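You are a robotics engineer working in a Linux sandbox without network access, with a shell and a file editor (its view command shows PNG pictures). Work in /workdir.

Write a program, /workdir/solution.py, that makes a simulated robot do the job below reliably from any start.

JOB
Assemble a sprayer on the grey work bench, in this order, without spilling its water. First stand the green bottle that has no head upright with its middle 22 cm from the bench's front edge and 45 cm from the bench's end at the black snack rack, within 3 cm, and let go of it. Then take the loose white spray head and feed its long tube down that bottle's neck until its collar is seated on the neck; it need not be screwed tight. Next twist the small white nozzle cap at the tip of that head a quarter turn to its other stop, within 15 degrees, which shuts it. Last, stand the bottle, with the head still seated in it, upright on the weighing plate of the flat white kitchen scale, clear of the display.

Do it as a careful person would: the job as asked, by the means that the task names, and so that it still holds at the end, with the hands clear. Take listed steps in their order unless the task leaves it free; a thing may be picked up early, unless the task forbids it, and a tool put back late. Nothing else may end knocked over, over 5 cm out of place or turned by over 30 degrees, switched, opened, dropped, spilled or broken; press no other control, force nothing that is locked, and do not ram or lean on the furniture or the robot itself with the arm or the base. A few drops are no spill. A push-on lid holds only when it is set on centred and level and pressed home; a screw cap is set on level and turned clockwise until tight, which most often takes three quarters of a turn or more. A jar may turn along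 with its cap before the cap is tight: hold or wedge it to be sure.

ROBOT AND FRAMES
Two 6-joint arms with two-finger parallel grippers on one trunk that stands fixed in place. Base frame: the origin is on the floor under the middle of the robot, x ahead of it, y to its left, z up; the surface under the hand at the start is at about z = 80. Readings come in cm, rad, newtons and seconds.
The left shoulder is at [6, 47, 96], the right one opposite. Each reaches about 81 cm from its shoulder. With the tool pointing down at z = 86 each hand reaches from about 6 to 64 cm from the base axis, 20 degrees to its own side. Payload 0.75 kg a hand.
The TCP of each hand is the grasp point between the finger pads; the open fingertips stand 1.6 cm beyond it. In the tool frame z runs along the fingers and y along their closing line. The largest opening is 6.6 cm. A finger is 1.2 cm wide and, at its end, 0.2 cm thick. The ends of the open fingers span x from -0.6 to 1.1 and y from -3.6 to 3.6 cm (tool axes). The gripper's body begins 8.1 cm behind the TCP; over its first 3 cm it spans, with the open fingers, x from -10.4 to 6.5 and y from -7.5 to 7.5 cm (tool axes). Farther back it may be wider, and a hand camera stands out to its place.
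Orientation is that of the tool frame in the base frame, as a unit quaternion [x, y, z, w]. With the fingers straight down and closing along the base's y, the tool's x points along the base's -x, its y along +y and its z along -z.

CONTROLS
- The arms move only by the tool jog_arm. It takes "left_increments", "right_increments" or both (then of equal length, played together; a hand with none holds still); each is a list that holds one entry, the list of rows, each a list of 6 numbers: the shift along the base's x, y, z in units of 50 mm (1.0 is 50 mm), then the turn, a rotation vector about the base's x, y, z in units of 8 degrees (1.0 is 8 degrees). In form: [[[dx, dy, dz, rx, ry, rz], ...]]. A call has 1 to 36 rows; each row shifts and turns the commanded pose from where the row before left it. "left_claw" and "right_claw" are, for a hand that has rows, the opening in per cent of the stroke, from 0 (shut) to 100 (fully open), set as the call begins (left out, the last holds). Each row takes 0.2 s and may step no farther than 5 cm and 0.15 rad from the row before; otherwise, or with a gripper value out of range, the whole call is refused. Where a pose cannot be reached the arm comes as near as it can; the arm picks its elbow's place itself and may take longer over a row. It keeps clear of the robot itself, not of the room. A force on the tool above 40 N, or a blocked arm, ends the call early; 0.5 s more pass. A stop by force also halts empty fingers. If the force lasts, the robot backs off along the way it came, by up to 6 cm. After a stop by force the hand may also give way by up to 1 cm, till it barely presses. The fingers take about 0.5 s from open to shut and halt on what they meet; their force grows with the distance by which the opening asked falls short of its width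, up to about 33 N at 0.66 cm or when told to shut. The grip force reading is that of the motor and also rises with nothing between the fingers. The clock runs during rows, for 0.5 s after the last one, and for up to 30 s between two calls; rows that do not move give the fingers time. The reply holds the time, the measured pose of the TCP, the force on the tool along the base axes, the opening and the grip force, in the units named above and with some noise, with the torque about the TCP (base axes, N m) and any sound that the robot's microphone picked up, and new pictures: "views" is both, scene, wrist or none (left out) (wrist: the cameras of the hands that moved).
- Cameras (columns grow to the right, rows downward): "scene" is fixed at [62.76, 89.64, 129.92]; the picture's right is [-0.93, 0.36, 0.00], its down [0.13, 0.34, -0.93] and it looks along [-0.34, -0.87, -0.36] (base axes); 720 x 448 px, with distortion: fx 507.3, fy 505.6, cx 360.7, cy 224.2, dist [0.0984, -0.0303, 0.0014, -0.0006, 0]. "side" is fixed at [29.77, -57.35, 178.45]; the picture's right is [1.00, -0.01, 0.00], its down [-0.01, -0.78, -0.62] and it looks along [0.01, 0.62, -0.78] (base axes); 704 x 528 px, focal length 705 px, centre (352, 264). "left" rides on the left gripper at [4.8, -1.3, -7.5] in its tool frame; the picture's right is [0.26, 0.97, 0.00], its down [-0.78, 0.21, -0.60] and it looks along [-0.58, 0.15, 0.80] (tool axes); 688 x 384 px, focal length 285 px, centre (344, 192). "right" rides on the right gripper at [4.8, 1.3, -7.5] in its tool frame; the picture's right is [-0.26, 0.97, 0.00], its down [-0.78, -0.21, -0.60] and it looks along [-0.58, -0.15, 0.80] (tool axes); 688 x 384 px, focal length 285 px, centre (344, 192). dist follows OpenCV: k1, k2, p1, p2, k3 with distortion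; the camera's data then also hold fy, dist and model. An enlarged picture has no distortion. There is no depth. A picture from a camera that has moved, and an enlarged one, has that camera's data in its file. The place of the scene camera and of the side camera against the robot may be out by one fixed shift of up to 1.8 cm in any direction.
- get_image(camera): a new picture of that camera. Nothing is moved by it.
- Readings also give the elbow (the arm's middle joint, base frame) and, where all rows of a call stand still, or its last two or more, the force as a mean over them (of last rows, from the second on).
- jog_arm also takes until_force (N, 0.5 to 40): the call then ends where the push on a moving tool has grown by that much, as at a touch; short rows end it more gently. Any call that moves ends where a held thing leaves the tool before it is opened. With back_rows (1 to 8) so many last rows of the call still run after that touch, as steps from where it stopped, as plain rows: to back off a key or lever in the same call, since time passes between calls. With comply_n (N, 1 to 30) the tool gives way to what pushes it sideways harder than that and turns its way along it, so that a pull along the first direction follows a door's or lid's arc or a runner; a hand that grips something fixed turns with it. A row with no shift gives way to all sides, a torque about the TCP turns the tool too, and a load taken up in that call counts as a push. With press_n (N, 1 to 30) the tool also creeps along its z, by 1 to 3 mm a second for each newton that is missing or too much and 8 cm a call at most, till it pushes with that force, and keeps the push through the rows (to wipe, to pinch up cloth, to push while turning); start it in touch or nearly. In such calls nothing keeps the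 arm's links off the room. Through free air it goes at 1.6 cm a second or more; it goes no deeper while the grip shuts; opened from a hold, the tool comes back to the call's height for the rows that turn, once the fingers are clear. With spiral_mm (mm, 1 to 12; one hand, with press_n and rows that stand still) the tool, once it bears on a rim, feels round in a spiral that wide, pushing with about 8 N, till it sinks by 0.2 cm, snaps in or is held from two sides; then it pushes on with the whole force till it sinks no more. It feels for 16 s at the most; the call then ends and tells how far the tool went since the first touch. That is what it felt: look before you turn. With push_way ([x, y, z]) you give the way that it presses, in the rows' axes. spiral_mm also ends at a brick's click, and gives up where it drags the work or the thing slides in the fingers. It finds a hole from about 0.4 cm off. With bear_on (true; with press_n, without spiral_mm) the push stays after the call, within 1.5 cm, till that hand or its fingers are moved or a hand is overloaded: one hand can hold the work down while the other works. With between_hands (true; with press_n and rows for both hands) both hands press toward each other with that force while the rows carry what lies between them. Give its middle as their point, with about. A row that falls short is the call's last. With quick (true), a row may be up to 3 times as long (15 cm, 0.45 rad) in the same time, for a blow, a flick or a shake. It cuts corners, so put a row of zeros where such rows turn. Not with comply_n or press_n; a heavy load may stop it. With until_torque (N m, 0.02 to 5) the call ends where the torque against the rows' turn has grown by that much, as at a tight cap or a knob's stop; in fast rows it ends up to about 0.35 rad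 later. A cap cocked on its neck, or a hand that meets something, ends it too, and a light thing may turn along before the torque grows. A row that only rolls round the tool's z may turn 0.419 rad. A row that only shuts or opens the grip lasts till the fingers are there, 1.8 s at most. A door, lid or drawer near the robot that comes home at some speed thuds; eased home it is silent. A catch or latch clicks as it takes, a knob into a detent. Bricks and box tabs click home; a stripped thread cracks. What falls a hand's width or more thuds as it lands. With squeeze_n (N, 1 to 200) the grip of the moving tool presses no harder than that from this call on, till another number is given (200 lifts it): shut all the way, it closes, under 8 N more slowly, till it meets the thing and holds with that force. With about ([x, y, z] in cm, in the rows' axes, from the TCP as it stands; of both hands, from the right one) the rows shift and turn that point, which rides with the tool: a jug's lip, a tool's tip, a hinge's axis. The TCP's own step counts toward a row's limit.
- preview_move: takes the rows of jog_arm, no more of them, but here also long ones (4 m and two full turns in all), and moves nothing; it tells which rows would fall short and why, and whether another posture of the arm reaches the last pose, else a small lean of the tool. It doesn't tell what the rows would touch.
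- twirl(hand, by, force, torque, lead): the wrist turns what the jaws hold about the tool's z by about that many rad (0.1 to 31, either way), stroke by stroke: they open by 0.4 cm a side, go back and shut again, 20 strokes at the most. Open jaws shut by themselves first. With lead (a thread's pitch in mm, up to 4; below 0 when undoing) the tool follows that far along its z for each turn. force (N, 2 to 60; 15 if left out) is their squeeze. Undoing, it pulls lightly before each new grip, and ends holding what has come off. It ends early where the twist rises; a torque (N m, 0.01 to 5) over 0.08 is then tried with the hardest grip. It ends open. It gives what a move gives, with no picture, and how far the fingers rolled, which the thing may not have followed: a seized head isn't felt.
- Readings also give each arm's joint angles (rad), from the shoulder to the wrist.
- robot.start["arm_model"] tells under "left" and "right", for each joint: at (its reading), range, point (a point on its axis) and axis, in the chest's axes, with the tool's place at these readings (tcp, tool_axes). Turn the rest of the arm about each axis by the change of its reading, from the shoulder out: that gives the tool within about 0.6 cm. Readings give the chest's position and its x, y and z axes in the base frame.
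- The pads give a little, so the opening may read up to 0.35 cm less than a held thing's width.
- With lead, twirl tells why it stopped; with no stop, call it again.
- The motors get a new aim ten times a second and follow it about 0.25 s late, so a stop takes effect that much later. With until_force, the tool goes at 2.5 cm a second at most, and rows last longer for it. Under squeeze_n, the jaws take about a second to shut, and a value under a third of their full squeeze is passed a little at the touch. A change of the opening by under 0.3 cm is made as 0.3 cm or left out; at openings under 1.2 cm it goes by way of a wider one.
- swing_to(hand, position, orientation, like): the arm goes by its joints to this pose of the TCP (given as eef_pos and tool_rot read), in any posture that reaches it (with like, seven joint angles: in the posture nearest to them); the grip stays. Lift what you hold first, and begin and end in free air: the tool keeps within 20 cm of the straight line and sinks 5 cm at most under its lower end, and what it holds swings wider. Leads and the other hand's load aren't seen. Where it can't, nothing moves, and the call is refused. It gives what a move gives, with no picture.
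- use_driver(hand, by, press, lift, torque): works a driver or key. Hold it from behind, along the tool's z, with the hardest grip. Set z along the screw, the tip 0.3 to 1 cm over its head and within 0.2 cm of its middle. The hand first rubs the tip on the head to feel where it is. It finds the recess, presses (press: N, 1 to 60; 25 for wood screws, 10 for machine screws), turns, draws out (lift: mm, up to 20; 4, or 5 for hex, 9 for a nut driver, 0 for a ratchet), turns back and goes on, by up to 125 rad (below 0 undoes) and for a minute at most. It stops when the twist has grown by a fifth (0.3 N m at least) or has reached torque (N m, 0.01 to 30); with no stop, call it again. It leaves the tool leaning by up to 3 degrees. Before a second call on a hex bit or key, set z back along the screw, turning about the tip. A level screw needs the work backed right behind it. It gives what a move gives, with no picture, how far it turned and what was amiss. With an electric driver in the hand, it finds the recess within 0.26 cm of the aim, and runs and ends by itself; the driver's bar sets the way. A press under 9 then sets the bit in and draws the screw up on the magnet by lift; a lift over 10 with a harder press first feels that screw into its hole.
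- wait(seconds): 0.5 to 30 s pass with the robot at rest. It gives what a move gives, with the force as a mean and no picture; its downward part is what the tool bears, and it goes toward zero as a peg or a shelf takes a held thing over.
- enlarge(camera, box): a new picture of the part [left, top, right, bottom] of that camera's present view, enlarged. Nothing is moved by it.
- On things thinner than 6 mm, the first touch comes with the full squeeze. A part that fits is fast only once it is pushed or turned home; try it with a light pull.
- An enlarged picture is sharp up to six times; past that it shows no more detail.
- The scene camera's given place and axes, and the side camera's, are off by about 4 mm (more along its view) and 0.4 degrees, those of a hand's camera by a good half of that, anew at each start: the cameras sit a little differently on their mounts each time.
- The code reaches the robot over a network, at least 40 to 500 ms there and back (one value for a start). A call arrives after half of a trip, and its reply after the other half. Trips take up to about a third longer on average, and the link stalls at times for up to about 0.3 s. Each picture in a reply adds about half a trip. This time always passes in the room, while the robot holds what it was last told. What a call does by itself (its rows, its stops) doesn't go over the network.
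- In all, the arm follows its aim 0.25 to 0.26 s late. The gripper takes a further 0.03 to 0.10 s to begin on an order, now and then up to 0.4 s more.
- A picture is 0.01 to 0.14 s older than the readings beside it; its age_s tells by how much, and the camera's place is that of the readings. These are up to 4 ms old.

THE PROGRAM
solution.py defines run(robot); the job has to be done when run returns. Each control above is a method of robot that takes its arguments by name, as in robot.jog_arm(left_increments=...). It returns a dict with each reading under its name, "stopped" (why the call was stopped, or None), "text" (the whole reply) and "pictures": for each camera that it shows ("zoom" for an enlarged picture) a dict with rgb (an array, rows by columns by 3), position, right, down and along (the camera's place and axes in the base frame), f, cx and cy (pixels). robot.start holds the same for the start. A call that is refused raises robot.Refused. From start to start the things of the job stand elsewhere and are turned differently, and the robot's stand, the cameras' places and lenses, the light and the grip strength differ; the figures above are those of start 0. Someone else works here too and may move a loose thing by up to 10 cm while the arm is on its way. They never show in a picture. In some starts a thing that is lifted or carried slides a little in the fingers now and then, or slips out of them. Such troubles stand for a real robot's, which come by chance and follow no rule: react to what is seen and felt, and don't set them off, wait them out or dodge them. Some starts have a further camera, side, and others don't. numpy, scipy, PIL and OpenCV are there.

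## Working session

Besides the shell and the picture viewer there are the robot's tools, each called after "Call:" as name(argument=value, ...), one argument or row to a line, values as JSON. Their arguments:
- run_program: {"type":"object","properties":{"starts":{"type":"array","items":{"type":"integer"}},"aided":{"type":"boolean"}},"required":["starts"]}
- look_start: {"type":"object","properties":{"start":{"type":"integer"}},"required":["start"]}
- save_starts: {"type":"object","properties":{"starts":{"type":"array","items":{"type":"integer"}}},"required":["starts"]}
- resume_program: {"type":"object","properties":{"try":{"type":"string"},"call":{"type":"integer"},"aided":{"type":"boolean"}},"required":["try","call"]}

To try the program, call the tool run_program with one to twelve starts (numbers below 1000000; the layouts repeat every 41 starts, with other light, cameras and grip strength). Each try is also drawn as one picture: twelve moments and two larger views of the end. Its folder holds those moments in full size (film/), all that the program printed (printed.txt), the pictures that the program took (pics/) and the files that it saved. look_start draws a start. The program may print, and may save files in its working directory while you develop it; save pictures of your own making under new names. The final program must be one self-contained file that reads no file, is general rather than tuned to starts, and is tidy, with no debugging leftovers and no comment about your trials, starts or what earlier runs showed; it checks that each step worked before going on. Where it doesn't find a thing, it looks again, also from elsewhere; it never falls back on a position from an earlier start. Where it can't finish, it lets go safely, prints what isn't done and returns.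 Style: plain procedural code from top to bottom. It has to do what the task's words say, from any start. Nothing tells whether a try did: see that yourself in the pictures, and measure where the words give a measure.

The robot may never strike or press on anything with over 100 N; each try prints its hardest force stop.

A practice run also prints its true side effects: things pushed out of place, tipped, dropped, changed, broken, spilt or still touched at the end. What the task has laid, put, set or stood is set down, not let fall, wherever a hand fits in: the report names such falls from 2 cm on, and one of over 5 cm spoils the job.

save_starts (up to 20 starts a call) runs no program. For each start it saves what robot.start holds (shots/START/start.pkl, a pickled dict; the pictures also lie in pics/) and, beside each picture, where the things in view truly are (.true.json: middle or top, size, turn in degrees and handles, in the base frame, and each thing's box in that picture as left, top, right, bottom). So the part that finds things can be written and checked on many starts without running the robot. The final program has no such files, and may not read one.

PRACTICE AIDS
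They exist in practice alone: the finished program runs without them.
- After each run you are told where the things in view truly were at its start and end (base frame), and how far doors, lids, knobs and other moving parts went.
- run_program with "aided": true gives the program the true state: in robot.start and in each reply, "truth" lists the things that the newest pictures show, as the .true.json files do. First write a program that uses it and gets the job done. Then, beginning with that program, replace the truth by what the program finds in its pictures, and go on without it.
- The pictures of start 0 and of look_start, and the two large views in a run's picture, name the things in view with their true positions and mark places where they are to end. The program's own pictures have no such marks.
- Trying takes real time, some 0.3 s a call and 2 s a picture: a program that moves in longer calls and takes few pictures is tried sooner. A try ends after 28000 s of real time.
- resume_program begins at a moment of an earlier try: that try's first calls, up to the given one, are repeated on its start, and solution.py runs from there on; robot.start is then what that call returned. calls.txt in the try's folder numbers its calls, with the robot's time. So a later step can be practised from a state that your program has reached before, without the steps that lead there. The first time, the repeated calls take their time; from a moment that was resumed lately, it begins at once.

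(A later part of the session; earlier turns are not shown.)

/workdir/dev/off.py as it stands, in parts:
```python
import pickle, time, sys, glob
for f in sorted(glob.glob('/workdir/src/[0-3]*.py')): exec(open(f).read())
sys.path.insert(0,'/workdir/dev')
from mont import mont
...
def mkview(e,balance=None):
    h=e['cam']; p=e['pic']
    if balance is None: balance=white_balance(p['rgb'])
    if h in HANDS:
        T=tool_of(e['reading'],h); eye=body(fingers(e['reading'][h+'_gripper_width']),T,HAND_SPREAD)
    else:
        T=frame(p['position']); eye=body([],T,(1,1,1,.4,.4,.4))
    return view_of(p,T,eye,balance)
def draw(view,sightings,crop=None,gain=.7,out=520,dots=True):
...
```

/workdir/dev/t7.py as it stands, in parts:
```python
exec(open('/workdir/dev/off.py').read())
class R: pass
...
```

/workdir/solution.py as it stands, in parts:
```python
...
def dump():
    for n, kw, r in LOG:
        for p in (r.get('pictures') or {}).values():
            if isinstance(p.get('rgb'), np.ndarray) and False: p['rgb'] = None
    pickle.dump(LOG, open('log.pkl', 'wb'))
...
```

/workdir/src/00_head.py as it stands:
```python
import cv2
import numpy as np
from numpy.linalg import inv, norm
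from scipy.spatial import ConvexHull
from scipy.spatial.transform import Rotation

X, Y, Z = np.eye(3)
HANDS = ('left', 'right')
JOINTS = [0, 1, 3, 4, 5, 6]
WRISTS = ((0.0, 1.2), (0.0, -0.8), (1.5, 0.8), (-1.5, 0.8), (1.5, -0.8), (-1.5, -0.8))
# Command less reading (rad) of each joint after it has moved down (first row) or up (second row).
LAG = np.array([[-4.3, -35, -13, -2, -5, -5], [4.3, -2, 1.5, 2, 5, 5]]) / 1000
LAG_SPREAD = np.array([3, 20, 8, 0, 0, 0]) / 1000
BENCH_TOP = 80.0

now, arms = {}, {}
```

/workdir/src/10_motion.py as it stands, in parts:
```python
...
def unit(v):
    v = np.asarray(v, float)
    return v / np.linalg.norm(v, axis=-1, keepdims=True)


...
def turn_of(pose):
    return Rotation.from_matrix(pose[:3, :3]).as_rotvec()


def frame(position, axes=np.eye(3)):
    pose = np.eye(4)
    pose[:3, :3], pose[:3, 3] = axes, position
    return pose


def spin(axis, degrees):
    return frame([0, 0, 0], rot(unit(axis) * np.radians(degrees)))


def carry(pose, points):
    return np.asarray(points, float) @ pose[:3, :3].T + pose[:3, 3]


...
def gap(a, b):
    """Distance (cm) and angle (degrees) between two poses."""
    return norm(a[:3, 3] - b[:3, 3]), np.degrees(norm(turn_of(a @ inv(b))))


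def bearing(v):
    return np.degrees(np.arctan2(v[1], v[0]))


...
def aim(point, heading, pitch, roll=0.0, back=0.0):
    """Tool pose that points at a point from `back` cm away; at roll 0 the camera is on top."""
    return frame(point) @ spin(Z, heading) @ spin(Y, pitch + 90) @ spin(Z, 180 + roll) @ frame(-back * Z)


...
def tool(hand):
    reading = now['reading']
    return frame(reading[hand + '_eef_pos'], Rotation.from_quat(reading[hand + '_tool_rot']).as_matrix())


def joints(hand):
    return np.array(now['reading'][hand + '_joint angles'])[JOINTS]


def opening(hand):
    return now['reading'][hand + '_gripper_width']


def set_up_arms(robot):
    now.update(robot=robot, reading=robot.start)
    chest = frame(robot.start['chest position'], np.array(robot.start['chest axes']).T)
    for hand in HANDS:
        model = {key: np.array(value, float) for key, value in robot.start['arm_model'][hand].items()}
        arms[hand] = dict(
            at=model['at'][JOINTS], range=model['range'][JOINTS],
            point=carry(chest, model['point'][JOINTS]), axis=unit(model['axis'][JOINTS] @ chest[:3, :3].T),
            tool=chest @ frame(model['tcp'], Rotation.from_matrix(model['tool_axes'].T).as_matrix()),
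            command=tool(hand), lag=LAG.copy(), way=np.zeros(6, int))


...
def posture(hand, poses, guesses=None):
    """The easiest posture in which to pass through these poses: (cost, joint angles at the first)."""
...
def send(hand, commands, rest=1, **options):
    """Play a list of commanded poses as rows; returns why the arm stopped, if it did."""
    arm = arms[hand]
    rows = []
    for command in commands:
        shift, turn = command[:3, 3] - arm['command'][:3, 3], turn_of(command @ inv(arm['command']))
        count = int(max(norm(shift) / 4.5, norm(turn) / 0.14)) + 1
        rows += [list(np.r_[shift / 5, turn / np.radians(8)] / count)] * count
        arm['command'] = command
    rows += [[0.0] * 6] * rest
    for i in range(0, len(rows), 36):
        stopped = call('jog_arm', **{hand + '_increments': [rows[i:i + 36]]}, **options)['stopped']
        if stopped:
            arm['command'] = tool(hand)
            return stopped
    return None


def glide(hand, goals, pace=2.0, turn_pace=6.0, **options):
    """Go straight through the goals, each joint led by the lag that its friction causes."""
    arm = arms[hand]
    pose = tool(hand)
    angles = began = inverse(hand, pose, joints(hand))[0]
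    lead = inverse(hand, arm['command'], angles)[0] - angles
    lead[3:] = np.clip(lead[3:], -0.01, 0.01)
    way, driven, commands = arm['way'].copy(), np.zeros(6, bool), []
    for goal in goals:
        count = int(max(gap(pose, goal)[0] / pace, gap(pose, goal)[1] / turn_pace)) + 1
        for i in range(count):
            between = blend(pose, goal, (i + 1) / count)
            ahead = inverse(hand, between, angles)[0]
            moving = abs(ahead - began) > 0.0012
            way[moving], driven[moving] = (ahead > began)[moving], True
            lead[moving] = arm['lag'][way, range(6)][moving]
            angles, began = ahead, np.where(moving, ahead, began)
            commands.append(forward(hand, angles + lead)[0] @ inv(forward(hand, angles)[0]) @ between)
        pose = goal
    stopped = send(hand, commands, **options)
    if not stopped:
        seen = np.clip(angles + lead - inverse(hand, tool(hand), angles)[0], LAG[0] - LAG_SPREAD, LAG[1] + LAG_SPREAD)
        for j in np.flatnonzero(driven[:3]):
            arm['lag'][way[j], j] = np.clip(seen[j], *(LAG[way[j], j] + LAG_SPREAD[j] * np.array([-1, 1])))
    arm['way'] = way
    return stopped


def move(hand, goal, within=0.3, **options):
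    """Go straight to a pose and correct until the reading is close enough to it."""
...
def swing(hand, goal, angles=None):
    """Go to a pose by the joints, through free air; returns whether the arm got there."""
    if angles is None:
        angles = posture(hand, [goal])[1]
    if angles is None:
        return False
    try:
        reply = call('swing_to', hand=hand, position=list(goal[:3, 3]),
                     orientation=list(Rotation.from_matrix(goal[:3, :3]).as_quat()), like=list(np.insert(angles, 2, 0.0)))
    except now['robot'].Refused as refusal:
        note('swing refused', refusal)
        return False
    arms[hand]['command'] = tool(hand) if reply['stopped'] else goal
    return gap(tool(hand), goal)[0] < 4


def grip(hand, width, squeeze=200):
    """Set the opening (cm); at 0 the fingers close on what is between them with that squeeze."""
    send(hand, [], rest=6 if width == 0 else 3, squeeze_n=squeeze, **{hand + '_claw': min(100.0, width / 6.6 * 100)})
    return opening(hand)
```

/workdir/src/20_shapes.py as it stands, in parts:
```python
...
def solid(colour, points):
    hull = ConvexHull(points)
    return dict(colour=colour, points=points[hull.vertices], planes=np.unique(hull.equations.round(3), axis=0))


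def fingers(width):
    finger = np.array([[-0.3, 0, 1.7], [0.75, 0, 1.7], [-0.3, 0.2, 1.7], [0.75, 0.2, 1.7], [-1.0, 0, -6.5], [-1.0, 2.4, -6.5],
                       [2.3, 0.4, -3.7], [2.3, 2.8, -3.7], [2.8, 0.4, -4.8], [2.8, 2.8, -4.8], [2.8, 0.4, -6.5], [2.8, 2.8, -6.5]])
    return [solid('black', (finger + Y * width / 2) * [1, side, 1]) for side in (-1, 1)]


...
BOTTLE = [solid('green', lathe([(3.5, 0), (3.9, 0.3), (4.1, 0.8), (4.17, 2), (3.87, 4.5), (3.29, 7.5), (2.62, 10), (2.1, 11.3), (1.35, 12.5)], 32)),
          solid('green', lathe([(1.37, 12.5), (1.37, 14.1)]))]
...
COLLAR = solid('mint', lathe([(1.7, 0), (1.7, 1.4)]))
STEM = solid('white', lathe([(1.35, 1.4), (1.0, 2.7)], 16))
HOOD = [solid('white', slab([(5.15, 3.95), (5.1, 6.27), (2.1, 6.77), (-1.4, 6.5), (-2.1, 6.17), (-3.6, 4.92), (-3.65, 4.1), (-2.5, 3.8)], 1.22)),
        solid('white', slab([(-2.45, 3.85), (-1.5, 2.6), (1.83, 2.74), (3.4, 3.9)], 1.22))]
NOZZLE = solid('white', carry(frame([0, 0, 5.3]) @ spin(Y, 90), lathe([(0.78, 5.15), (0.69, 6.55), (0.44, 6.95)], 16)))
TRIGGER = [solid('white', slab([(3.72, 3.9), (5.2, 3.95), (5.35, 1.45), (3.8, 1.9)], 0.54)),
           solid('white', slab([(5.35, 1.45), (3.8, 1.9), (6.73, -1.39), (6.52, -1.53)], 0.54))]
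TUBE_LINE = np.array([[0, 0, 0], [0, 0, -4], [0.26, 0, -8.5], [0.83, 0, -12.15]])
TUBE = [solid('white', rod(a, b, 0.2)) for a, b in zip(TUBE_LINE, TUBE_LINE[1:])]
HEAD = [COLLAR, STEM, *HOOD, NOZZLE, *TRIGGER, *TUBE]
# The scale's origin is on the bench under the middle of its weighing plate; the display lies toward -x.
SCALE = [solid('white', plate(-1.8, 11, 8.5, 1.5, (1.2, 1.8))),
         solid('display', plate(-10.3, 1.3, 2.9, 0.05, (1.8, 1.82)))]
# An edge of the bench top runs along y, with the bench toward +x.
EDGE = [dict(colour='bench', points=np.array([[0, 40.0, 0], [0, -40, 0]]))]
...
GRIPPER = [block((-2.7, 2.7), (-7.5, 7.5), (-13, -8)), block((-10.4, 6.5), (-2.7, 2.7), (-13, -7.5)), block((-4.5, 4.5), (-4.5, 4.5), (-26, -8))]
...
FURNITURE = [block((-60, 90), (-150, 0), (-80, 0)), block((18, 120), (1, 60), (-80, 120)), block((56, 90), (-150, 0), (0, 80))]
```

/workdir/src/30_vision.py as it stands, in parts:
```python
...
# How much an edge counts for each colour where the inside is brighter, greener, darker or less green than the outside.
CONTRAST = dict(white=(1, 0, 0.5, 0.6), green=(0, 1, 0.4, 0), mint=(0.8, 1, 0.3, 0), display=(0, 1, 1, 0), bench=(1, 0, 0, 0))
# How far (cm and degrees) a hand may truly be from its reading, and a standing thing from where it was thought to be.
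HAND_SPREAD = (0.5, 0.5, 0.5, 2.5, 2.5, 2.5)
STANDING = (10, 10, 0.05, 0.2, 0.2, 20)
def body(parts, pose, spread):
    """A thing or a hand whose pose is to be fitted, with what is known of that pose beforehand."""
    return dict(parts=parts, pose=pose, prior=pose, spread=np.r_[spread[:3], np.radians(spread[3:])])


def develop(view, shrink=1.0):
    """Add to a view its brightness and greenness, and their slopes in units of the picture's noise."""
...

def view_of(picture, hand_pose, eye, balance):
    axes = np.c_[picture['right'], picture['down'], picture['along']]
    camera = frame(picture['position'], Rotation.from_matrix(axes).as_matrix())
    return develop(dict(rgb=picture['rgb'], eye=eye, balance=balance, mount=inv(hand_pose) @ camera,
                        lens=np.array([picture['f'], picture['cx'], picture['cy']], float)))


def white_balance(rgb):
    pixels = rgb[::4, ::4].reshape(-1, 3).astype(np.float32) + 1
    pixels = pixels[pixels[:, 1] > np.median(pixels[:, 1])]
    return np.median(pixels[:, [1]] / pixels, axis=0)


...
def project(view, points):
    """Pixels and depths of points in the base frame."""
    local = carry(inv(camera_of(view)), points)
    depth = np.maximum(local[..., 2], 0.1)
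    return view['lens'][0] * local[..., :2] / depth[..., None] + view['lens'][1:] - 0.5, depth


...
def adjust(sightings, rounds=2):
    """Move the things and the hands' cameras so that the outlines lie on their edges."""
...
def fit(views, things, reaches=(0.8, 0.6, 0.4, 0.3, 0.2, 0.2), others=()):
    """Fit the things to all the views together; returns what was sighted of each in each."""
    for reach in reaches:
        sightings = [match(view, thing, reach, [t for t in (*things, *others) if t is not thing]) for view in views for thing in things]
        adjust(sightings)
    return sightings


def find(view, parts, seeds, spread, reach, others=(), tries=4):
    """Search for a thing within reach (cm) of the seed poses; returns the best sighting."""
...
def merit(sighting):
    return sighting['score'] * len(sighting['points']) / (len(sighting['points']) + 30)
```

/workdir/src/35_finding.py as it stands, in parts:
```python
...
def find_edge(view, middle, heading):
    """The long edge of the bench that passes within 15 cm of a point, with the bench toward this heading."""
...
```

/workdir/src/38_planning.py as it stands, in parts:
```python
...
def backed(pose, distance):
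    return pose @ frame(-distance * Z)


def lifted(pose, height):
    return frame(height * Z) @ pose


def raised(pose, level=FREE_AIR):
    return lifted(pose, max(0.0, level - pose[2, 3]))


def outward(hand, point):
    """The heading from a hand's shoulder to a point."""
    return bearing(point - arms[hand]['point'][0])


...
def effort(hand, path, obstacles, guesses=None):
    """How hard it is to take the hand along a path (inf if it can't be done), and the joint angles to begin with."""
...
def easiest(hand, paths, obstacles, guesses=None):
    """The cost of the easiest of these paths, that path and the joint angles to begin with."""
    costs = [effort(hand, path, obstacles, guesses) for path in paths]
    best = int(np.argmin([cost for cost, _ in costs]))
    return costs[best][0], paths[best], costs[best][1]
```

```bash
cd /workdir && python3 - <<'E'
import re
s=open('src/00_head.py').read()
s=s.replace("now, arms = {}, {}","now, arms, things = {}, {}, {}")
open('src/00_head.py','w').write(s)
s=open('src/10_motion.py').read()
s=s.replace("""        stopped = call('jog_arm', **{hand + '_increments': [rows[i:i + 36]]}, **options)['stopped']
        if stopped:
""","""        reply = call('jog_arm', **{hand + '_increments': [rows[i:i + 36]]}, **options)
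        stopped = reply['stopped'] or next((key for key in reply if 'out of reach' in key), None)
        if stopped:
            note('stopped', hand, stopped)  # dev
""")
s=s.replace("def glide(hand, goals, pace=2.0, turn_pace=6.0, **options):","def glide(hand, goals, pace=2.0, turn_pace=6.0, free=True):")
s=s.replace("""    stopped = send(hand, commands, **options)
    if not stopped:
""","""    stopped = send(hand, commands)
    if free and not stopped:
""")
s=s.replace("""    except now['robot'].Refused as refusal:
        note('swing refused', refusal)
""","""    except now['robot'].Refused:
        note('swing refused', hand, goal[:3, 3], sys.exc_info()[1])  # dev
""")
s=s.replace("""            command=tool(hand), lag=LAG.copy(), way=np.zeros(6, int))
""","""            command=tool(hand), lag=LAG.copy(), way=np.zeros(6, int))
""")
open('src/10_motion.py','w').write(s)

s=open('src/30_vision.py').read()
a=s.index("def view_of("); b=s.index("def white_balance")
s=s[:a]+'''def camera_pose(picture):
    axes = np.c_[picture['right'], picture['down'], picture['along']]
    return frame(picture['position'], Rotation.from_matrix(axes).as_matrix())


def view_of(picture, eye, mount, balance):
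    lens = np.array([picture['f'], picture['cx'], picture['cy']], float)
    return develop(dict(rgb=picture['rgb'], lens=lens, eye=eye, mount=mount, balance=balance))


'''+s[b:]
s=s.replace("green=(0, 1, 0.4, 0),","grey=(0.9, 0, 0.9, 0.6), green=(0, 1, 0.4, 0),\n               ")
open('src/30_vision.py','w').write(s)
s=open('src/20_shapes.py').read()
s=s.replace("NOZZLE = solid('white'","NOZZLE = solid('grey'")
s=s.replace("HEAD = [COLLAR, STEM, *HOOD, NOZZLE, *TRIGGER, *TUBE]\n","""HEAD = [COLLAR, STEM, *HOOD, NOZZLE, *TRIGGER, *TUBE]
# The height of the collar's mouth over the bottle's foot when it is seated; the whole sprayer keeps the head's origin.
SEAT = 13.4
SPRAYER = HEAD[:-len(TUBE)] + [solid('green', part['points'] - SEAT * Z) for part in BOTTLE]
""")
open('src/20_shapes.py','w').write(s)
s=open('dev/off.py').read()
s=s.replace("return view_of(p,T,eye,balance)","return view_of(p,eye,inv(T)@camera_pose(p),balance)").replace("import pickle, time, sys, glob","import pickle, time, sys, glob\ndef note(*a): pass\ndef record(*a,**k): pass")
open('dev/off.py','w').write(s)
E
cat > src/40_looking.py <<'E'

# ---------------------------------------------------------------- looking with the hands

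GOOD = 0.33


def set_up_cameras(robot):
    for hand in HANDS:
        picture = robot.start['pictures'][hand]
        arms[hand].update(mount=inv(tool(hand)) @ camera_pose(picture), balance=white_balance(picture['rgb']))


def look(hand, earlier=None):
    """A view from a hand. After a short move, the hand is taken to be off its reading as it was in an earlier view."""
    picture = call('get_image', camera=hand)['pictures'][hand]
    reading = camera_pose(picture) @ inv(arms[hand]['mount'])
    eye = body(fingers(opening(hand)), reading, HAND_SPREAD)
    if earlier:
        eye = body(eye['parts'], shifted(reading, earlier['reading'], earlier['eye']['pose']), np.array(HAND_SPREAD) / 2)
    return dict(view_of(picture, eye, arms[hand]['mount'], arms[hand]['balance']), reading=reading)


def shifted(pose, old, new):
    """A pose shifted and turned, about its own origin, as much as it takes to get from old to new."""
    return frame(pose[:3, 3] + new[:3, 3] - old[:3, 3], new[:3, :3] @ old[:3, :3].T @ pose[:3, :3])


def station(hand, target, heading, pitch, distance):
    """The tool pose from which the camera, hanging under the wrist, looks at a target."""
    return aim(target, heading, pitch, 180, distance) @ spin(Z, 90) @ inv(arms[hand]['mount'])


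def hand_body(hand, pose=None):
    return body(fingers(opening(hand)) + GRIPPER, tool(hand) if pose is None else pose, HAND_SPREAD)


def expect(thing, pose, spread):
    thing.update(body(thing['parts'], pose, spread))


def sight(view, thing, reach, others=(), variants=(np.eye(4),)):
    """Seek a known thing near where it is expected, in one view by itself."""
    view['eye']['pose'] = view['eye']['prior']
    spread = np.r_[thing['spread'][:3], np.degrees(thing['spread'][3:])]
    return find(view, thing['parts'], [thing['prior'] @ variant for variant in variants], spread, reach, others, 3)


def reconcile(pairs):
    """Bring the good ones among (thing, sighting) pairs from several views into agreement; returns those."""
    sightings = [dict(sighting, thing=thing) for thing, sighting in pairs if merit(sighting) > GOOD]
    for sighting in sightings:
        sighting['view']['eye']['pose'] = sighting['view']['eye']['prior']
    adjust(sightings, 25)
    return sightings


def count(sightings, thing):
    return sum(s['thing'] is thing and merit(s) > GOOD for s in sightings)


def survey(attempt):
    """Look over the bench from three places for its edges, the bottle and the head; returns the names of those seen."""
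    sideways, higher = (0, 10, -10, 5)[attempt % 4], 3 * (attempt % 2)
    places = (((10, 30 + sideways), 0), ((10, 8 + sideways), 0), ((19, 58 + sideways / 3), sideways - 50))
    views = []
    for (x, y), heading in places:
        if swing('left', station('left', [x, y, BENCH_TOP + 44 + higher], heading, 50, 0)):
            views.append(look('left'))
    if not views:
        return set()
    seekers = dict(bottle=(find_bottle, views), head=(find_head, views),
                   front=(lambda view: find_edge(view, [28, 15, BENCH_TOP], 0), views),
                   end=(lambda view: find_edge(view, [55, 50, BENCH_TOP], -90), views[-1:]))
    found, pairs = {}, []
    for name, (seek, chosen) in seekers.items():
        sightings = []
        for view in chosen:
            view['eye']['pose'] = view['eye']['prior']
            sightings.append(seek(view))
            record('survey ' + name, [sightings[-1]])  # dev
        best = max(sightings, key=merit)
        if merit(best) > GOOD:
            thing = found[name] = dict(best['thing'], pose=best['thing']['prior'])
            pairs += [(thing, s) for s in sightings if merit(s) > GOOD and alike(s['thing'], best['thing'])]
    for name, heading in (('front', 0), ('end', -90)):
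        if name in found:
            found[name]['prior'] = frame(found[name]['pose'][:3, 3]) @ spin(Z, heading)
    sightings = reconcile(pairs)
    record('survey', sightings)  # dev
    things.update(found)
    if 'front' in found and 'end' in found and 'room' not in things:
        inward = np.array([found[name]['pose'][:2, 0] for name in ('front', 'end')])
        corner = np.linalg.solve(inward, [found[name]['pose'][:2, 0] @ found[name]['pose'][:2, 3] for name in ('front', 'end')])
        now['spot'] = np.r_[corner + np.linalg.solve(inward, [22, 45]), BENCH_TOP]
        things['room'] = body(FURNITURE, frame(np.r_[corner, BENCH_TOP]) @ spin(Z, bearing(inward[0])), STANDING)
    return set(found) if 'room' in things else set()


def alike(a, b):
    """Whether two fits from different views can be the same thing in the same pose."""
    offset = carry(inv(a['pose']), b['pose'][:3, 3]) * ((1, 0, 0) if a['parts'] is EDGE else 1)
    return norm(offset) < 9 and gap(a['pose'], b['pose'])[1] < 20

E
cat > src/50_job.py <<'E'

# ---------------------------------------------------------------- handling

def holds(hand, width):
    return abs(opening(hand) - width) < 0.55


def withdraw(hand, distance=8):
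    """Open the hand, back it off and raise it into free air."""
    if opening(hand) < 5:
        grip(hand, min(6.6, opening(hand) + 2.2))
    pose = tool(hand)
    paths = [[pose, backed(pose, part * distance), raised(backed(pose, part * distance), FREE_AIR - lower)]
             for part in (1, 0.7) for lower in (0, 5, 10)]
    path = next((path for path in paths if posture(hand, path, [joints(hand)])[0] < 30), paths[-1])
    glide(hand, path[1:], pace=3)
    grip(hand, 6.6)


def close_in(hand, thing, grasp, spread, path, angles, others=(), distances=(4, 0), width=6.6):
    """Swing to the start of a path and bring the open hand, by sight, to its grasp on a thing."""
    if not swing(hand, path[0], angles) or glide(hand, path[1:2], pace=3):
        return False
    view = None
    for distance in distances:
        view = look(hand, view)
        expect(thing, thing['pose'], spread)
        sighting = sight(view, thing, 3, others)
        record('close in %g' % distance, [sighting])  # dev
        if merit(sighting) < GOOD:
            return False
        thing['pose'] = sighting['thing']['pose']
        if abs(opening(hand) - width) > 0.4:
            grip(hand, width)
        if move(hand, shifted(backed(thing['pose'] @ grasp, distance), view['eye']['pose'], view['reading']), 0.15 if distance == 0 else 0.4):
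            return False
    return True


def approach(pose, distance=9):
    return [raised(backed(pose, distance)), backed(pose, distance), pose]


# ---------------------------------------------------------------- step 1: the bottle to its place

def stand_bottle(attempt):
    seen = survey(attempt)
    if 'bottle' not in seen:
        return False
    bottle, spot = things['bottle'], now['spot']
    check('spot', spot)  # dev
    obstacles = [things[name] for name in ('room', 'head') if name in things]
    paths = []
    for off in (-45, -30, -15, 15, 30, 45):
        for pitch in (10, 25, 40, 55):
            start, end = (aim(place + 13.2 * Z, outward('left', place) + off, pitch) for place in (bottle['pose'][:3, 3], spot))
            paths.append(approach(start) + approach(end, 8)[::-1])
    cost, path, angles = easiest('left', paths, obstacles)
    note('plan bottle', cost, angles)  # dev
    if angles is None:
        return False
    if not close_in('left', bottle, inv(bottle['pose']) @ path[2], UPRIGHT, path, angles):
        withdraw('left')
        return False
    grip('left', 0, 25)
    check('grip')  # dev
    start = tool('left')
    end = frame(np.r_[spot[:2], start[2, 3]], path[3][:3, :3] @ path[2][:3, :3].T @ start[:3, :3])
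    if holds('left', 2.6) and not glide('left', [lifted(start, 1.5)], pace=0.7):
        move('left', lifted(end, 1.3), pace=1.5)
    check('over')  # dev
    if holds('left', 2.6):
        glide('left', [lifted(tool('left'), start[2, 3] - 0.7 - tool('left')[2, 3])], pace=0.4, free=False)
    check('down')  # dev
    grip('left', 6.6)
    glide('left', [backed(tool('left'), 8)])
    expect(bottle, frame(spot), UPRIGHT)
    sighting = sight(look('left'), bottle, 4)
    record('placed', [sighting])  # dev
    withdraw('left', 0)
    if merit(sighting) < GOOD:
        return False
    bottle['pose'] = sighting['thing']['pose']
    check('placed', spot)  # dev
    return norm(bottle['pose'][:2, 3] - spot[:2]) < 1.5


# ---------------------------------------------------------------- step 2: the head into the bottle

# Grasps in the head's frame: (tool pose, width between the fingers, opening to come in with).
GRASPS = ([(aim([1.4, 0, 4.7], 180, pitch), 2.4, 6.6) for pitch in (5, 20, 35)]
          + [(aim([0, 0, 0.6], side, pitch, roll, 0.45), 3.3, 5.4) for side in (-90, 90) for pitch in (0, 12) for roll in (0, 180)])
HOVER = 14.6
LYING_KNOWN = (2, 2, 0.3, 2, 2, 3)


def over_neck(heading, height):
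    """The head's pose at this height over its seat, with its curved tube in the middle of the bottle's mouth."""
    bend = np.interp(height - 0.7, -TUBE_LINE[:, 2], TUBE_LINE[:, 0])
    return frame(things['bottle']['pose'][:3, 3] + (SEAT + height) * Z) @ spin(Z, heading) @ frame(-bend * X)


def plan_insertion():
    """The best grasp on the head and heading for its nozzle: (cost, grasp, heading, path to the grasp, joint angles)."""
    room, bottle, head = things['room'], things['bottle'], things['head']
    facing = outward('left', bottle['pose'][:3, 3]) + 180
    plans = [(np.inf, None, None, None, None)]
    for grasp in GRASPS:
        pose = head['pose'] @ grasp[0]
        path = approach(pose) + [raised(pose)]
        cost, angles = effort('left', path, [room, bottle])
        for turn in range(-60, 61, 10) if cost < np.inf else ():
            low, high = (over_neck(facing + turn, height) @ grasp[0] for height in (0, HOVER + 4))
            later = effort('left', [high] + approach(low, 8)[::-1], [room])[0]
            plans.append((cost + later + (max(0, abs(turn) - 35) / 8) ** 2 + turn / 200, grasp, facing + turn, path, angles))
    return min(plans, key=lambda plan: plan[0])


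def plan_watch(heading, grasp):
    """Two far and two near places from which the right hand sees the head go into the bottle."""
    foot = things['bottle']['pose'][:3, 3]
    obstacles = [things['room'], things['bottle']]
    obstacles += [hand_body('left', backed(over_neck(heading, height) @ grasp, back)) for height, back in ((HOVER, 0), (7, 0), (0, 0), (0, 8))]
    middle = outward('right', foot)
    paths = [[station('right', foot + height * Z, middle + shift + side * 32, 28, distance)
              for height, distance, side in ((19, 33, -1), (19, 33, 1), (12, 26, 1), (12, 26, -1))] for shift in (0, -10, 10, 20, 30)]
    return easiest('right', paths, obstacles)


def watch(stations, in_hand, grasp):
    """Fit the bottle and the held head from two sides; returns whether both were seen well."""
    bottle, head = things['bottle'], things['head']
    expect(bottle, bottle['pose'], (3, 3) + UPRIGHT[2:])
    expect(head, tool('left') @ inv(in_hand), (1.5, 1.5, 1.5, 6, 6, 6))
    slips = [grasp @ spin(Y, a) @ spin(X, b) @ spin(Z, c) @ inv(grasp) for a in range(-20, 21, 5) for b in (-5, 0, 5) for c in (-5, 0, 5)]
    views, pairs = [], []
    for pose in sorted(stations, key=lambda pose: gap(pose, tool('right'))[0]):
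        glide('right', [pose], pace=4, turn_pace=7.5)
        views.append(look('right'))
        pairs.append((bottle, sight(views[-1], bottle, 4)))
        record('watch bottle', [pairs[-1][1]])  # dev
        pairs.append((head, sight(views[-1], head, 4, [bottle, hand_body('left', head['prior'] @ grasp)], slips)))
        record('watch head', [pairs[-1][1]])  # dev
    reconcile(pairs)
    sightings = fit(views, [bottle, head], (0.4, 0.3, 0.2, 0.2), [hand_body('left', head['pose'] @ grasp)])
    record('watch', sightings)  # dev
    check('watch')  # dev
    return count(sightings, bottle) == 2 and count(sightings, head) == 2


def off_seat():
    """How far (cm) the collar is from its seat: sideways and upward."""
    offset = things['head']['pose'][:3, 3] - things['bottle']['pose'][:3, 3] - SEAT * Z
    return norm(offset[:2]), offset[2]


def feed_tube(heading, grasp, width, stations):
    """Lower the held head in stages, lining it up with the neck by sight before each."""
    head, in_hand = things['head'], grasp
    stages, stage = ((HOVER, 0.3), (10, 0.5), (2, 0.15), (0, 0.25)), 0
    for _ in range(12):
        height, tolerance = stages[stage]
        if not holds('left', width):
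            return False
        if not watch(stations[:2] if height > 5 else stations[2:], in_hand, grasp):
            continue
        in_hand = inv(head['pose']) @ tool('left')
        goal = over_neck(heading, height)
        lead = TUBE_LINE[-1] if height > 5 else np.zeros(3)
        miss = norm((carry(head['pose'], lead) - carry(goal, lead))[:2])
        note('stage', height, 'miss %.2f' % miss, 'gap', np.array(gap(head['pose'], goal)), 'off seat', np.array(off_seat()))  # dev
        if height == 0:
            if max(off_seat()) < 0.3:
                return True
            stage -= 1
            glide('left', [lifted(tool('left'), 1)], pace=0.5)
        elif miss < tolerance and gap(head['pose'], goal)[1] < 3.5:
            stage += 1
        height = stages[stage][0]
        move('left', over_neck(heading, max(height, 1.1)) @ in_hand, 0.1, pace=1.2)
        if height == 0:
            glide('left', [over_neck(heading, -0.9) @ in_hand], pace=0.3, free=False)
    return False


def seat_head(attempt):
    if (attempt or 'head' not in things) and not {'head', 'bottle'} <= survey(attempt):
        return False
    cost, grasp, heading, path, angles = plan_insertion()
    note('plan head', cost, heading, angles, grasp and (grasp[0][:3, 2], grasp[0][:3, 0]))  # dev
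    if cost == np.inf:
        return False
    grasp, width, gape = grasp
    if not close_in('left', things['head'], grasp, LYING_KNOWN, path, angles, [things['bottle']], width=gape):
        withdraw('left')
        return False
    grip('left', 0, 30)
    check('grip head')  # dev
    if not holds('left', width):
        withdraw('left')
        return False
    glide('left', [lifted(tool('left'), 3), raised(tool('left'))])
    check('lifted')  # dev
    low, high = (over_neck(heading, height) @ grasp for height in (0, HOVER + 4))
    cost, stations, watch_angles = plan_watch(heading, grasp)
    note('plan watch', cost, watch_angles)  # dev
    seated = (swing('left', high, posture('left', [high] + approach(low, 8)[::-1])[1])
              and swing('right', stations[0], watch_angles)
              and not move('left', over_neck(heading, HOVER + 1) @ grasp, 0.5)
              and feed_tube(heading, grasp, width, stations))
    withdraw('left')
    withdraw('right', 0)
    check('seated')  # dev
    return seated

E
cat > src/90_run.py <<'E'

# ---------------------------------------------------------------- the job

def run(robot):
    set_up_arms(robot)
    set_up_cameras(robot)
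    swing('right', aim([26, -38, FREE_AIR + 3], 20, 90, 180))
    steps = [(stand_bottle, 'stand the bottle at its place'), (seat_head, 'seat the head in the bottle')]
    for i, (step, _) in enumerate(steps):
        if not any(step(attempt) for attempt in range(3)):
            print('Not done:', '; '.join(text for _, text in steps[i:]))
            return
E
cat > dev/dbg.py <<'E'
# ---- development only
import pickle, time, sys, os
np.set_printoptions(precision=2, suppress=True, linewidth=220)
LOG, NOTES, TRUE, T0 = [], [], {}, time.time()
_call = call
def truth_of(t):
    T = {}
    for x in t: T.setdefault(x['name'], []).append(x)
    o = {}
    if 'green spray bottle' in T:
        b = T['green spray bottle'][0]; o['bottle'] = frame(np.array(b['centre']) - [0, 0, 7.1]); o['tilt'] = b['tilt']
    if "green bottle's nozzle" in T:
        n = T["green bottle's nozzle"][0]; o['nozzle'] = n['now']
        tr = [a for a in T.get('trigger', []) if norm(np.array(a['pivot']) - n['pivot']) < 3]
        if tr:
            x = unit(n['axis']); y = np.array(tr[0]['axis'], float); y = unit(y - x * (x @ y))
            o['head'] = frame(n['pivot'], np.c_[x, y, np.cross(x, y)]) @ frame([-5.5, 0, -5.3])
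    if 'kitchen scale pan' in T: o['scale'] = frame(np.array(T['kitchen scale pan'][0]['top']) - [0, 0, 1.8])
    if "strip for the arms' bases" in T:
        s = T["strip for the arms' bases"][0]['top']; o['corner'] = np.array([s[0] - 13, s[1] + 75, 80.])
    return o
def call(name, **kw):
    r = _call(name, **kw)
    if 'truth' in r:
        t = truth_of(r['truth']); TRUE.update(t); TRUE['fresh'] = set(t)
    LOG.append((name, kw, r))
    return r
def note(*a):
    NOTES.append('[%d t=%.0f r=%.0f] ' % (len(LOG) - 1, now['reading']['time_s'], time.time() - T0) + ' '.join('%.2f' % x if isinstance(x, float) else str(x) for x in a))
def err(a, b): return np.r_[a[:3, 3] - b[:3, 3], np.degrees(turn_of(a @ inv(b)))].round(1)
def draw(view, sightings, out=480):
    im = (255 * (view['rgb'][..., ::-1] / 255.) ** .7).astype(np.uint8)
    for s in sightings:
        for p, w in zip(project(view, carry(s['thing']['pose'], s['points']))[0][::2], s['weights'][::2]):
            cv2.circle(im, (int(p[0] * 8), int(p[1] * 8)), 7, (0, 255, 255) if w > .3 else (0, 0, 255), -1, cv2.LINE_AA, 3)
    return im
NAMES = {id(BOTTLE): 'bottle', id(HEAD): 'head', id(SCALE): 'scale', id(EDGE): 'edge', id(SPRAYER): 'sprayer'}
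def record(tag, sightings):
    ss = [s for s in sightings if len(s['points'])]; txt = []
    for s in ss:
        n = NAMES.get(id(s['thing']['parts']), '?'); t = TRUE.get('head' if n == 'sprayer' else n)
        txt.append('%s %.2f/%d' % (n, merit(s), len(s['points'])) + (' %s' % err(s['thing']['pose'], t) if t is not None and len(ss) == 1 else ''))
    if len(ss) == 1 and 'reading' in ss[0]['view']: txt.append('eye %s' % err(ss[0]['view']['eye']['pose'], ss[0]['view']['reading']))
    note('see', tag + ':', *txt)
    if len(sightings) > 1 or not tag.startswith(('survey ', 'watch ')):
        for k, v in enumerate({id(s['view']): s['view'] for s in ss}.values()):
            cv2.imwrite('o%03d_%s_%d.jpg' % (len(LOG) - 1, tag.replace(' ', '_'), k), draw(v, [s for s in ss if s['view'] is v]))
def check(tag, spot=None):
    r = now['reading']; txt = ['w %.2f %.2f' % (opening('left'), opening('right')), 'F', np.round(r['left_contact_force']), np.round(r['right_contact_force'])]
    if 'bottle' in TRUE:
        txt += ['TRUE bottle', TRUE['bottle'][:3, 3], 'tilt', TRUE['tilt']]
        if spot is not None and 'corner' in TRUE: txt += ['spot err', spot - TRUE['corner'] - [22, -45, 0], 'bottle-spot', TRUE['bottle'][:3, 3] - TRUE['corner'] - [22, -45, 0]]
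        if 'head' in TRUE and tag in ('watch', 'seated', 'final'):
            d = TRUE['head'][:3, 3] - TRUE['bottle'][:3, 3]
            txt += ['rel', d - SEAT * Z, 'fit-true', things['head']['pose'][:3, 3] - things['bottle']['pose'][:3, 3] - d, err(things['head']['pose'], TRUE['head'])[3:], '' if 'head' in TRUE['fresh'] else 'STALE']
        elif 'head' in TRUE and 'head' in tag: txt += ['tcp in head', carry(inv(TRUE['head']), tool('left')[:3, 3])]
        if 'nozzle' in TRUE and ('nozzle' in tag or tag == 'final'): txt += ['nozzle', TRUE['nozzle']]
    note('check', tag, *txt)
_run = run
def run(robot):
    LOG.append(('start', {}, robot.start))
    if 'truth' in robot.start: TRUE.update(truth_of(robot.start['truth']), fresh=set())
    try: _run(robot)
    finally:
        pickle.dump(LOG, open('log.pkl', 'wb')); open('notes.txt', 'w').write('\n'.join(NOTES) + '\n')
E
cat > dev/build.sh <<'E'
#!/bin/sh
# dev build by default; "final" strips the development lines
cd /workdir
if [ "$1" = final ]; then cat src/*.py | grep -v '# dev$' > solution.py; else cat src/*.py dev/dbg.py $2 > solution.py; fi
python3 -m pyflakes solution.py 2>/dev/null; python3 -c "import solution"; wc -l solution.py
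E
chmod +x dev/build.sh; dev/build.sh; df -h /workdir | tail -1
```

```text
1024 solution.py
/dev/vda        252G  2.1G   80G   3% /
```

```bash
cd /workdir && ls -la . src dev && wc -l src/*.py dev/dbg.py && cat dev/build.sh
```

```text
.:
total 84
drwxr-xr-x  8 agent agent  4096 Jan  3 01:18 .
drwxr-xr-x 22 root  root   4096 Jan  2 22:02 ..
drwxr-xr-x  2 agent agent  4096 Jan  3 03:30 dev
drwxr-xr-x  2 agent agent  4096 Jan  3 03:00 pics
drwxr-xr-x 24 agent agent  4096 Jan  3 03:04 runs
drwxr-xr-x 47 agent agent  4096 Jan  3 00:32 shots
-rw-r--r--  1 agent agent 49582 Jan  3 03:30 solution.py
drwxr-xr-x  2 agent agent  4096 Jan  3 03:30 src
drwxr-xr-x  3 agent agent  4096 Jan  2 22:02 start0

dev:
total 132
drwxr-xr-x 2 agent agent 4096 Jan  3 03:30 .
drwxr-xr-x 8 agent agent 4096 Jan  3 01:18 ..
-rw-r--r-- 1 agent agent  631 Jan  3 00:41 a1.py
-rw-r--r-- 1 agent agent  486 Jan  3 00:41 a2.py
-rw-r--r-- 1 agent agent 1465 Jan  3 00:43 a3.py
-rwxr-xr-x 1 agent agent  299 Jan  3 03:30 build.sh
-rw-r--r-- 1 agent agent  685 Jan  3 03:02 c1.py
-rw-r--r-- 1 agent agent  649 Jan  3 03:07 c2.py
-rw-r--r-- 1 agent agent 1163 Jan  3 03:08 c3.py
-rw-r--r-- 1 agent agent 1011 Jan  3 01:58 common.py
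-rw-r--r-- 1 agent agent 4199 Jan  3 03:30 dbg.py
-rw-r--r-- 1 agent agent 1369 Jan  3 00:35 e1.py
-rw-r--r-- 1 agent agent  452 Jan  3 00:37 e2.py
-rw-r--r-- 1 agent agent 1170 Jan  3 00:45 e3.py
-rw-r--r-- 1 agent agent 3579 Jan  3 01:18 e4.py
-rw-r--r-- 1 agent agent 1410 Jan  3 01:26 e5.py
-rw-r--r-- 1 agent agent 2165 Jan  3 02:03 e6.py
-rw-r--r-- 1 agent agent 1015 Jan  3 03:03 e7.py
-rw-r--r-- 1 agent agent  475 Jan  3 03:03 fake.py
-rw-r--r-- 1 agent agent  811 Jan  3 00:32 mont.py
-rw-r--r-- 1 agent agent 3104 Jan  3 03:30 off.py
-rw-r--r-- 1 agent agent 1309 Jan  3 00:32 summ.py
-rw-r--r-- 1 agent agent  994 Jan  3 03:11 t1.py
-rw-r--r-- 1 agent agent 3269 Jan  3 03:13 t2.py
-rw-r--r-- 1 agent agent  562 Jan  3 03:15 t3.py
-rw-r--r-- 1 agent agent  869 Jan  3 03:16 t4.py
-rw-r--r-- 1 agent agent 2096 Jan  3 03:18 t5.py
-rw-r--r-- 1 agent agent 1327 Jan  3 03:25 t6.py
-rw-r--r-- 1 agent agent 1092 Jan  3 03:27 t7.py
-rw-r--r-- 1 agent agent 2079 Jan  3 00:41 tl.py
-rw-r--r-- 1 agent agent 5370 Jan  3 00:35 xlib.py

src:
total 72
drwxr-xr-x 2 agent agent  4096 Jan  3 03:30 .
drwxr-xr-x 8 agent agent  4096 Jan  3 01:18 ..
-rw-r--r-- 1 agent agent   588 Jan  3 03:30 00_head.py
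-rw-r--r-- 1 agent agent  8915 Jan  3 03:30 10_motion.py
-rw-r--r-- 1 agent agent  3748 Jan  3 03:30 20_shapes.py
-rw-r--r-- 1 agent agent 11392 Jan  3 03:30 30_vision.py
-rw-r--r-- 1 agent agent  3454 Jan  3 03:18 35_finding.py
-rw-r--r-- 1 agent agent  1925 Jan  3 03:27 38_planning.py
-rw-r--r-- 1 agent agent  4877 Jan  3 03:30 40_looking.py
-rw-r--r-- 1 agent agent  9981 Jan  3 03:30 50_job.py
-rw-r--r-- 1 agent agent   503 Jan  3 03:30 90_run.py
   18 src/00_head.py
  226 src/10_motion.py
   67 src/20_shapes.py
  199 src/30_vision.py
   69 src/35_finding.py
   50 src/38_planning.py
  103 src/40_looking.py
  215 src/50_job.py
   12 src/90_run.py
   65 dev/dbg.py
 1024 total
#!/bin/sh
# dev build by default; "final" strips the development lines
cd /workdir
if [ "$1" = final ]; then cat src/*.py | grep -v '# dev$' > solution.py; else cat src/*.py dev/dbg.py $2 > solution.py; fi
python3 -m pyflakes solution.py 2>/dev/null; python3 -c "import solution"; wc -l solution.py
```

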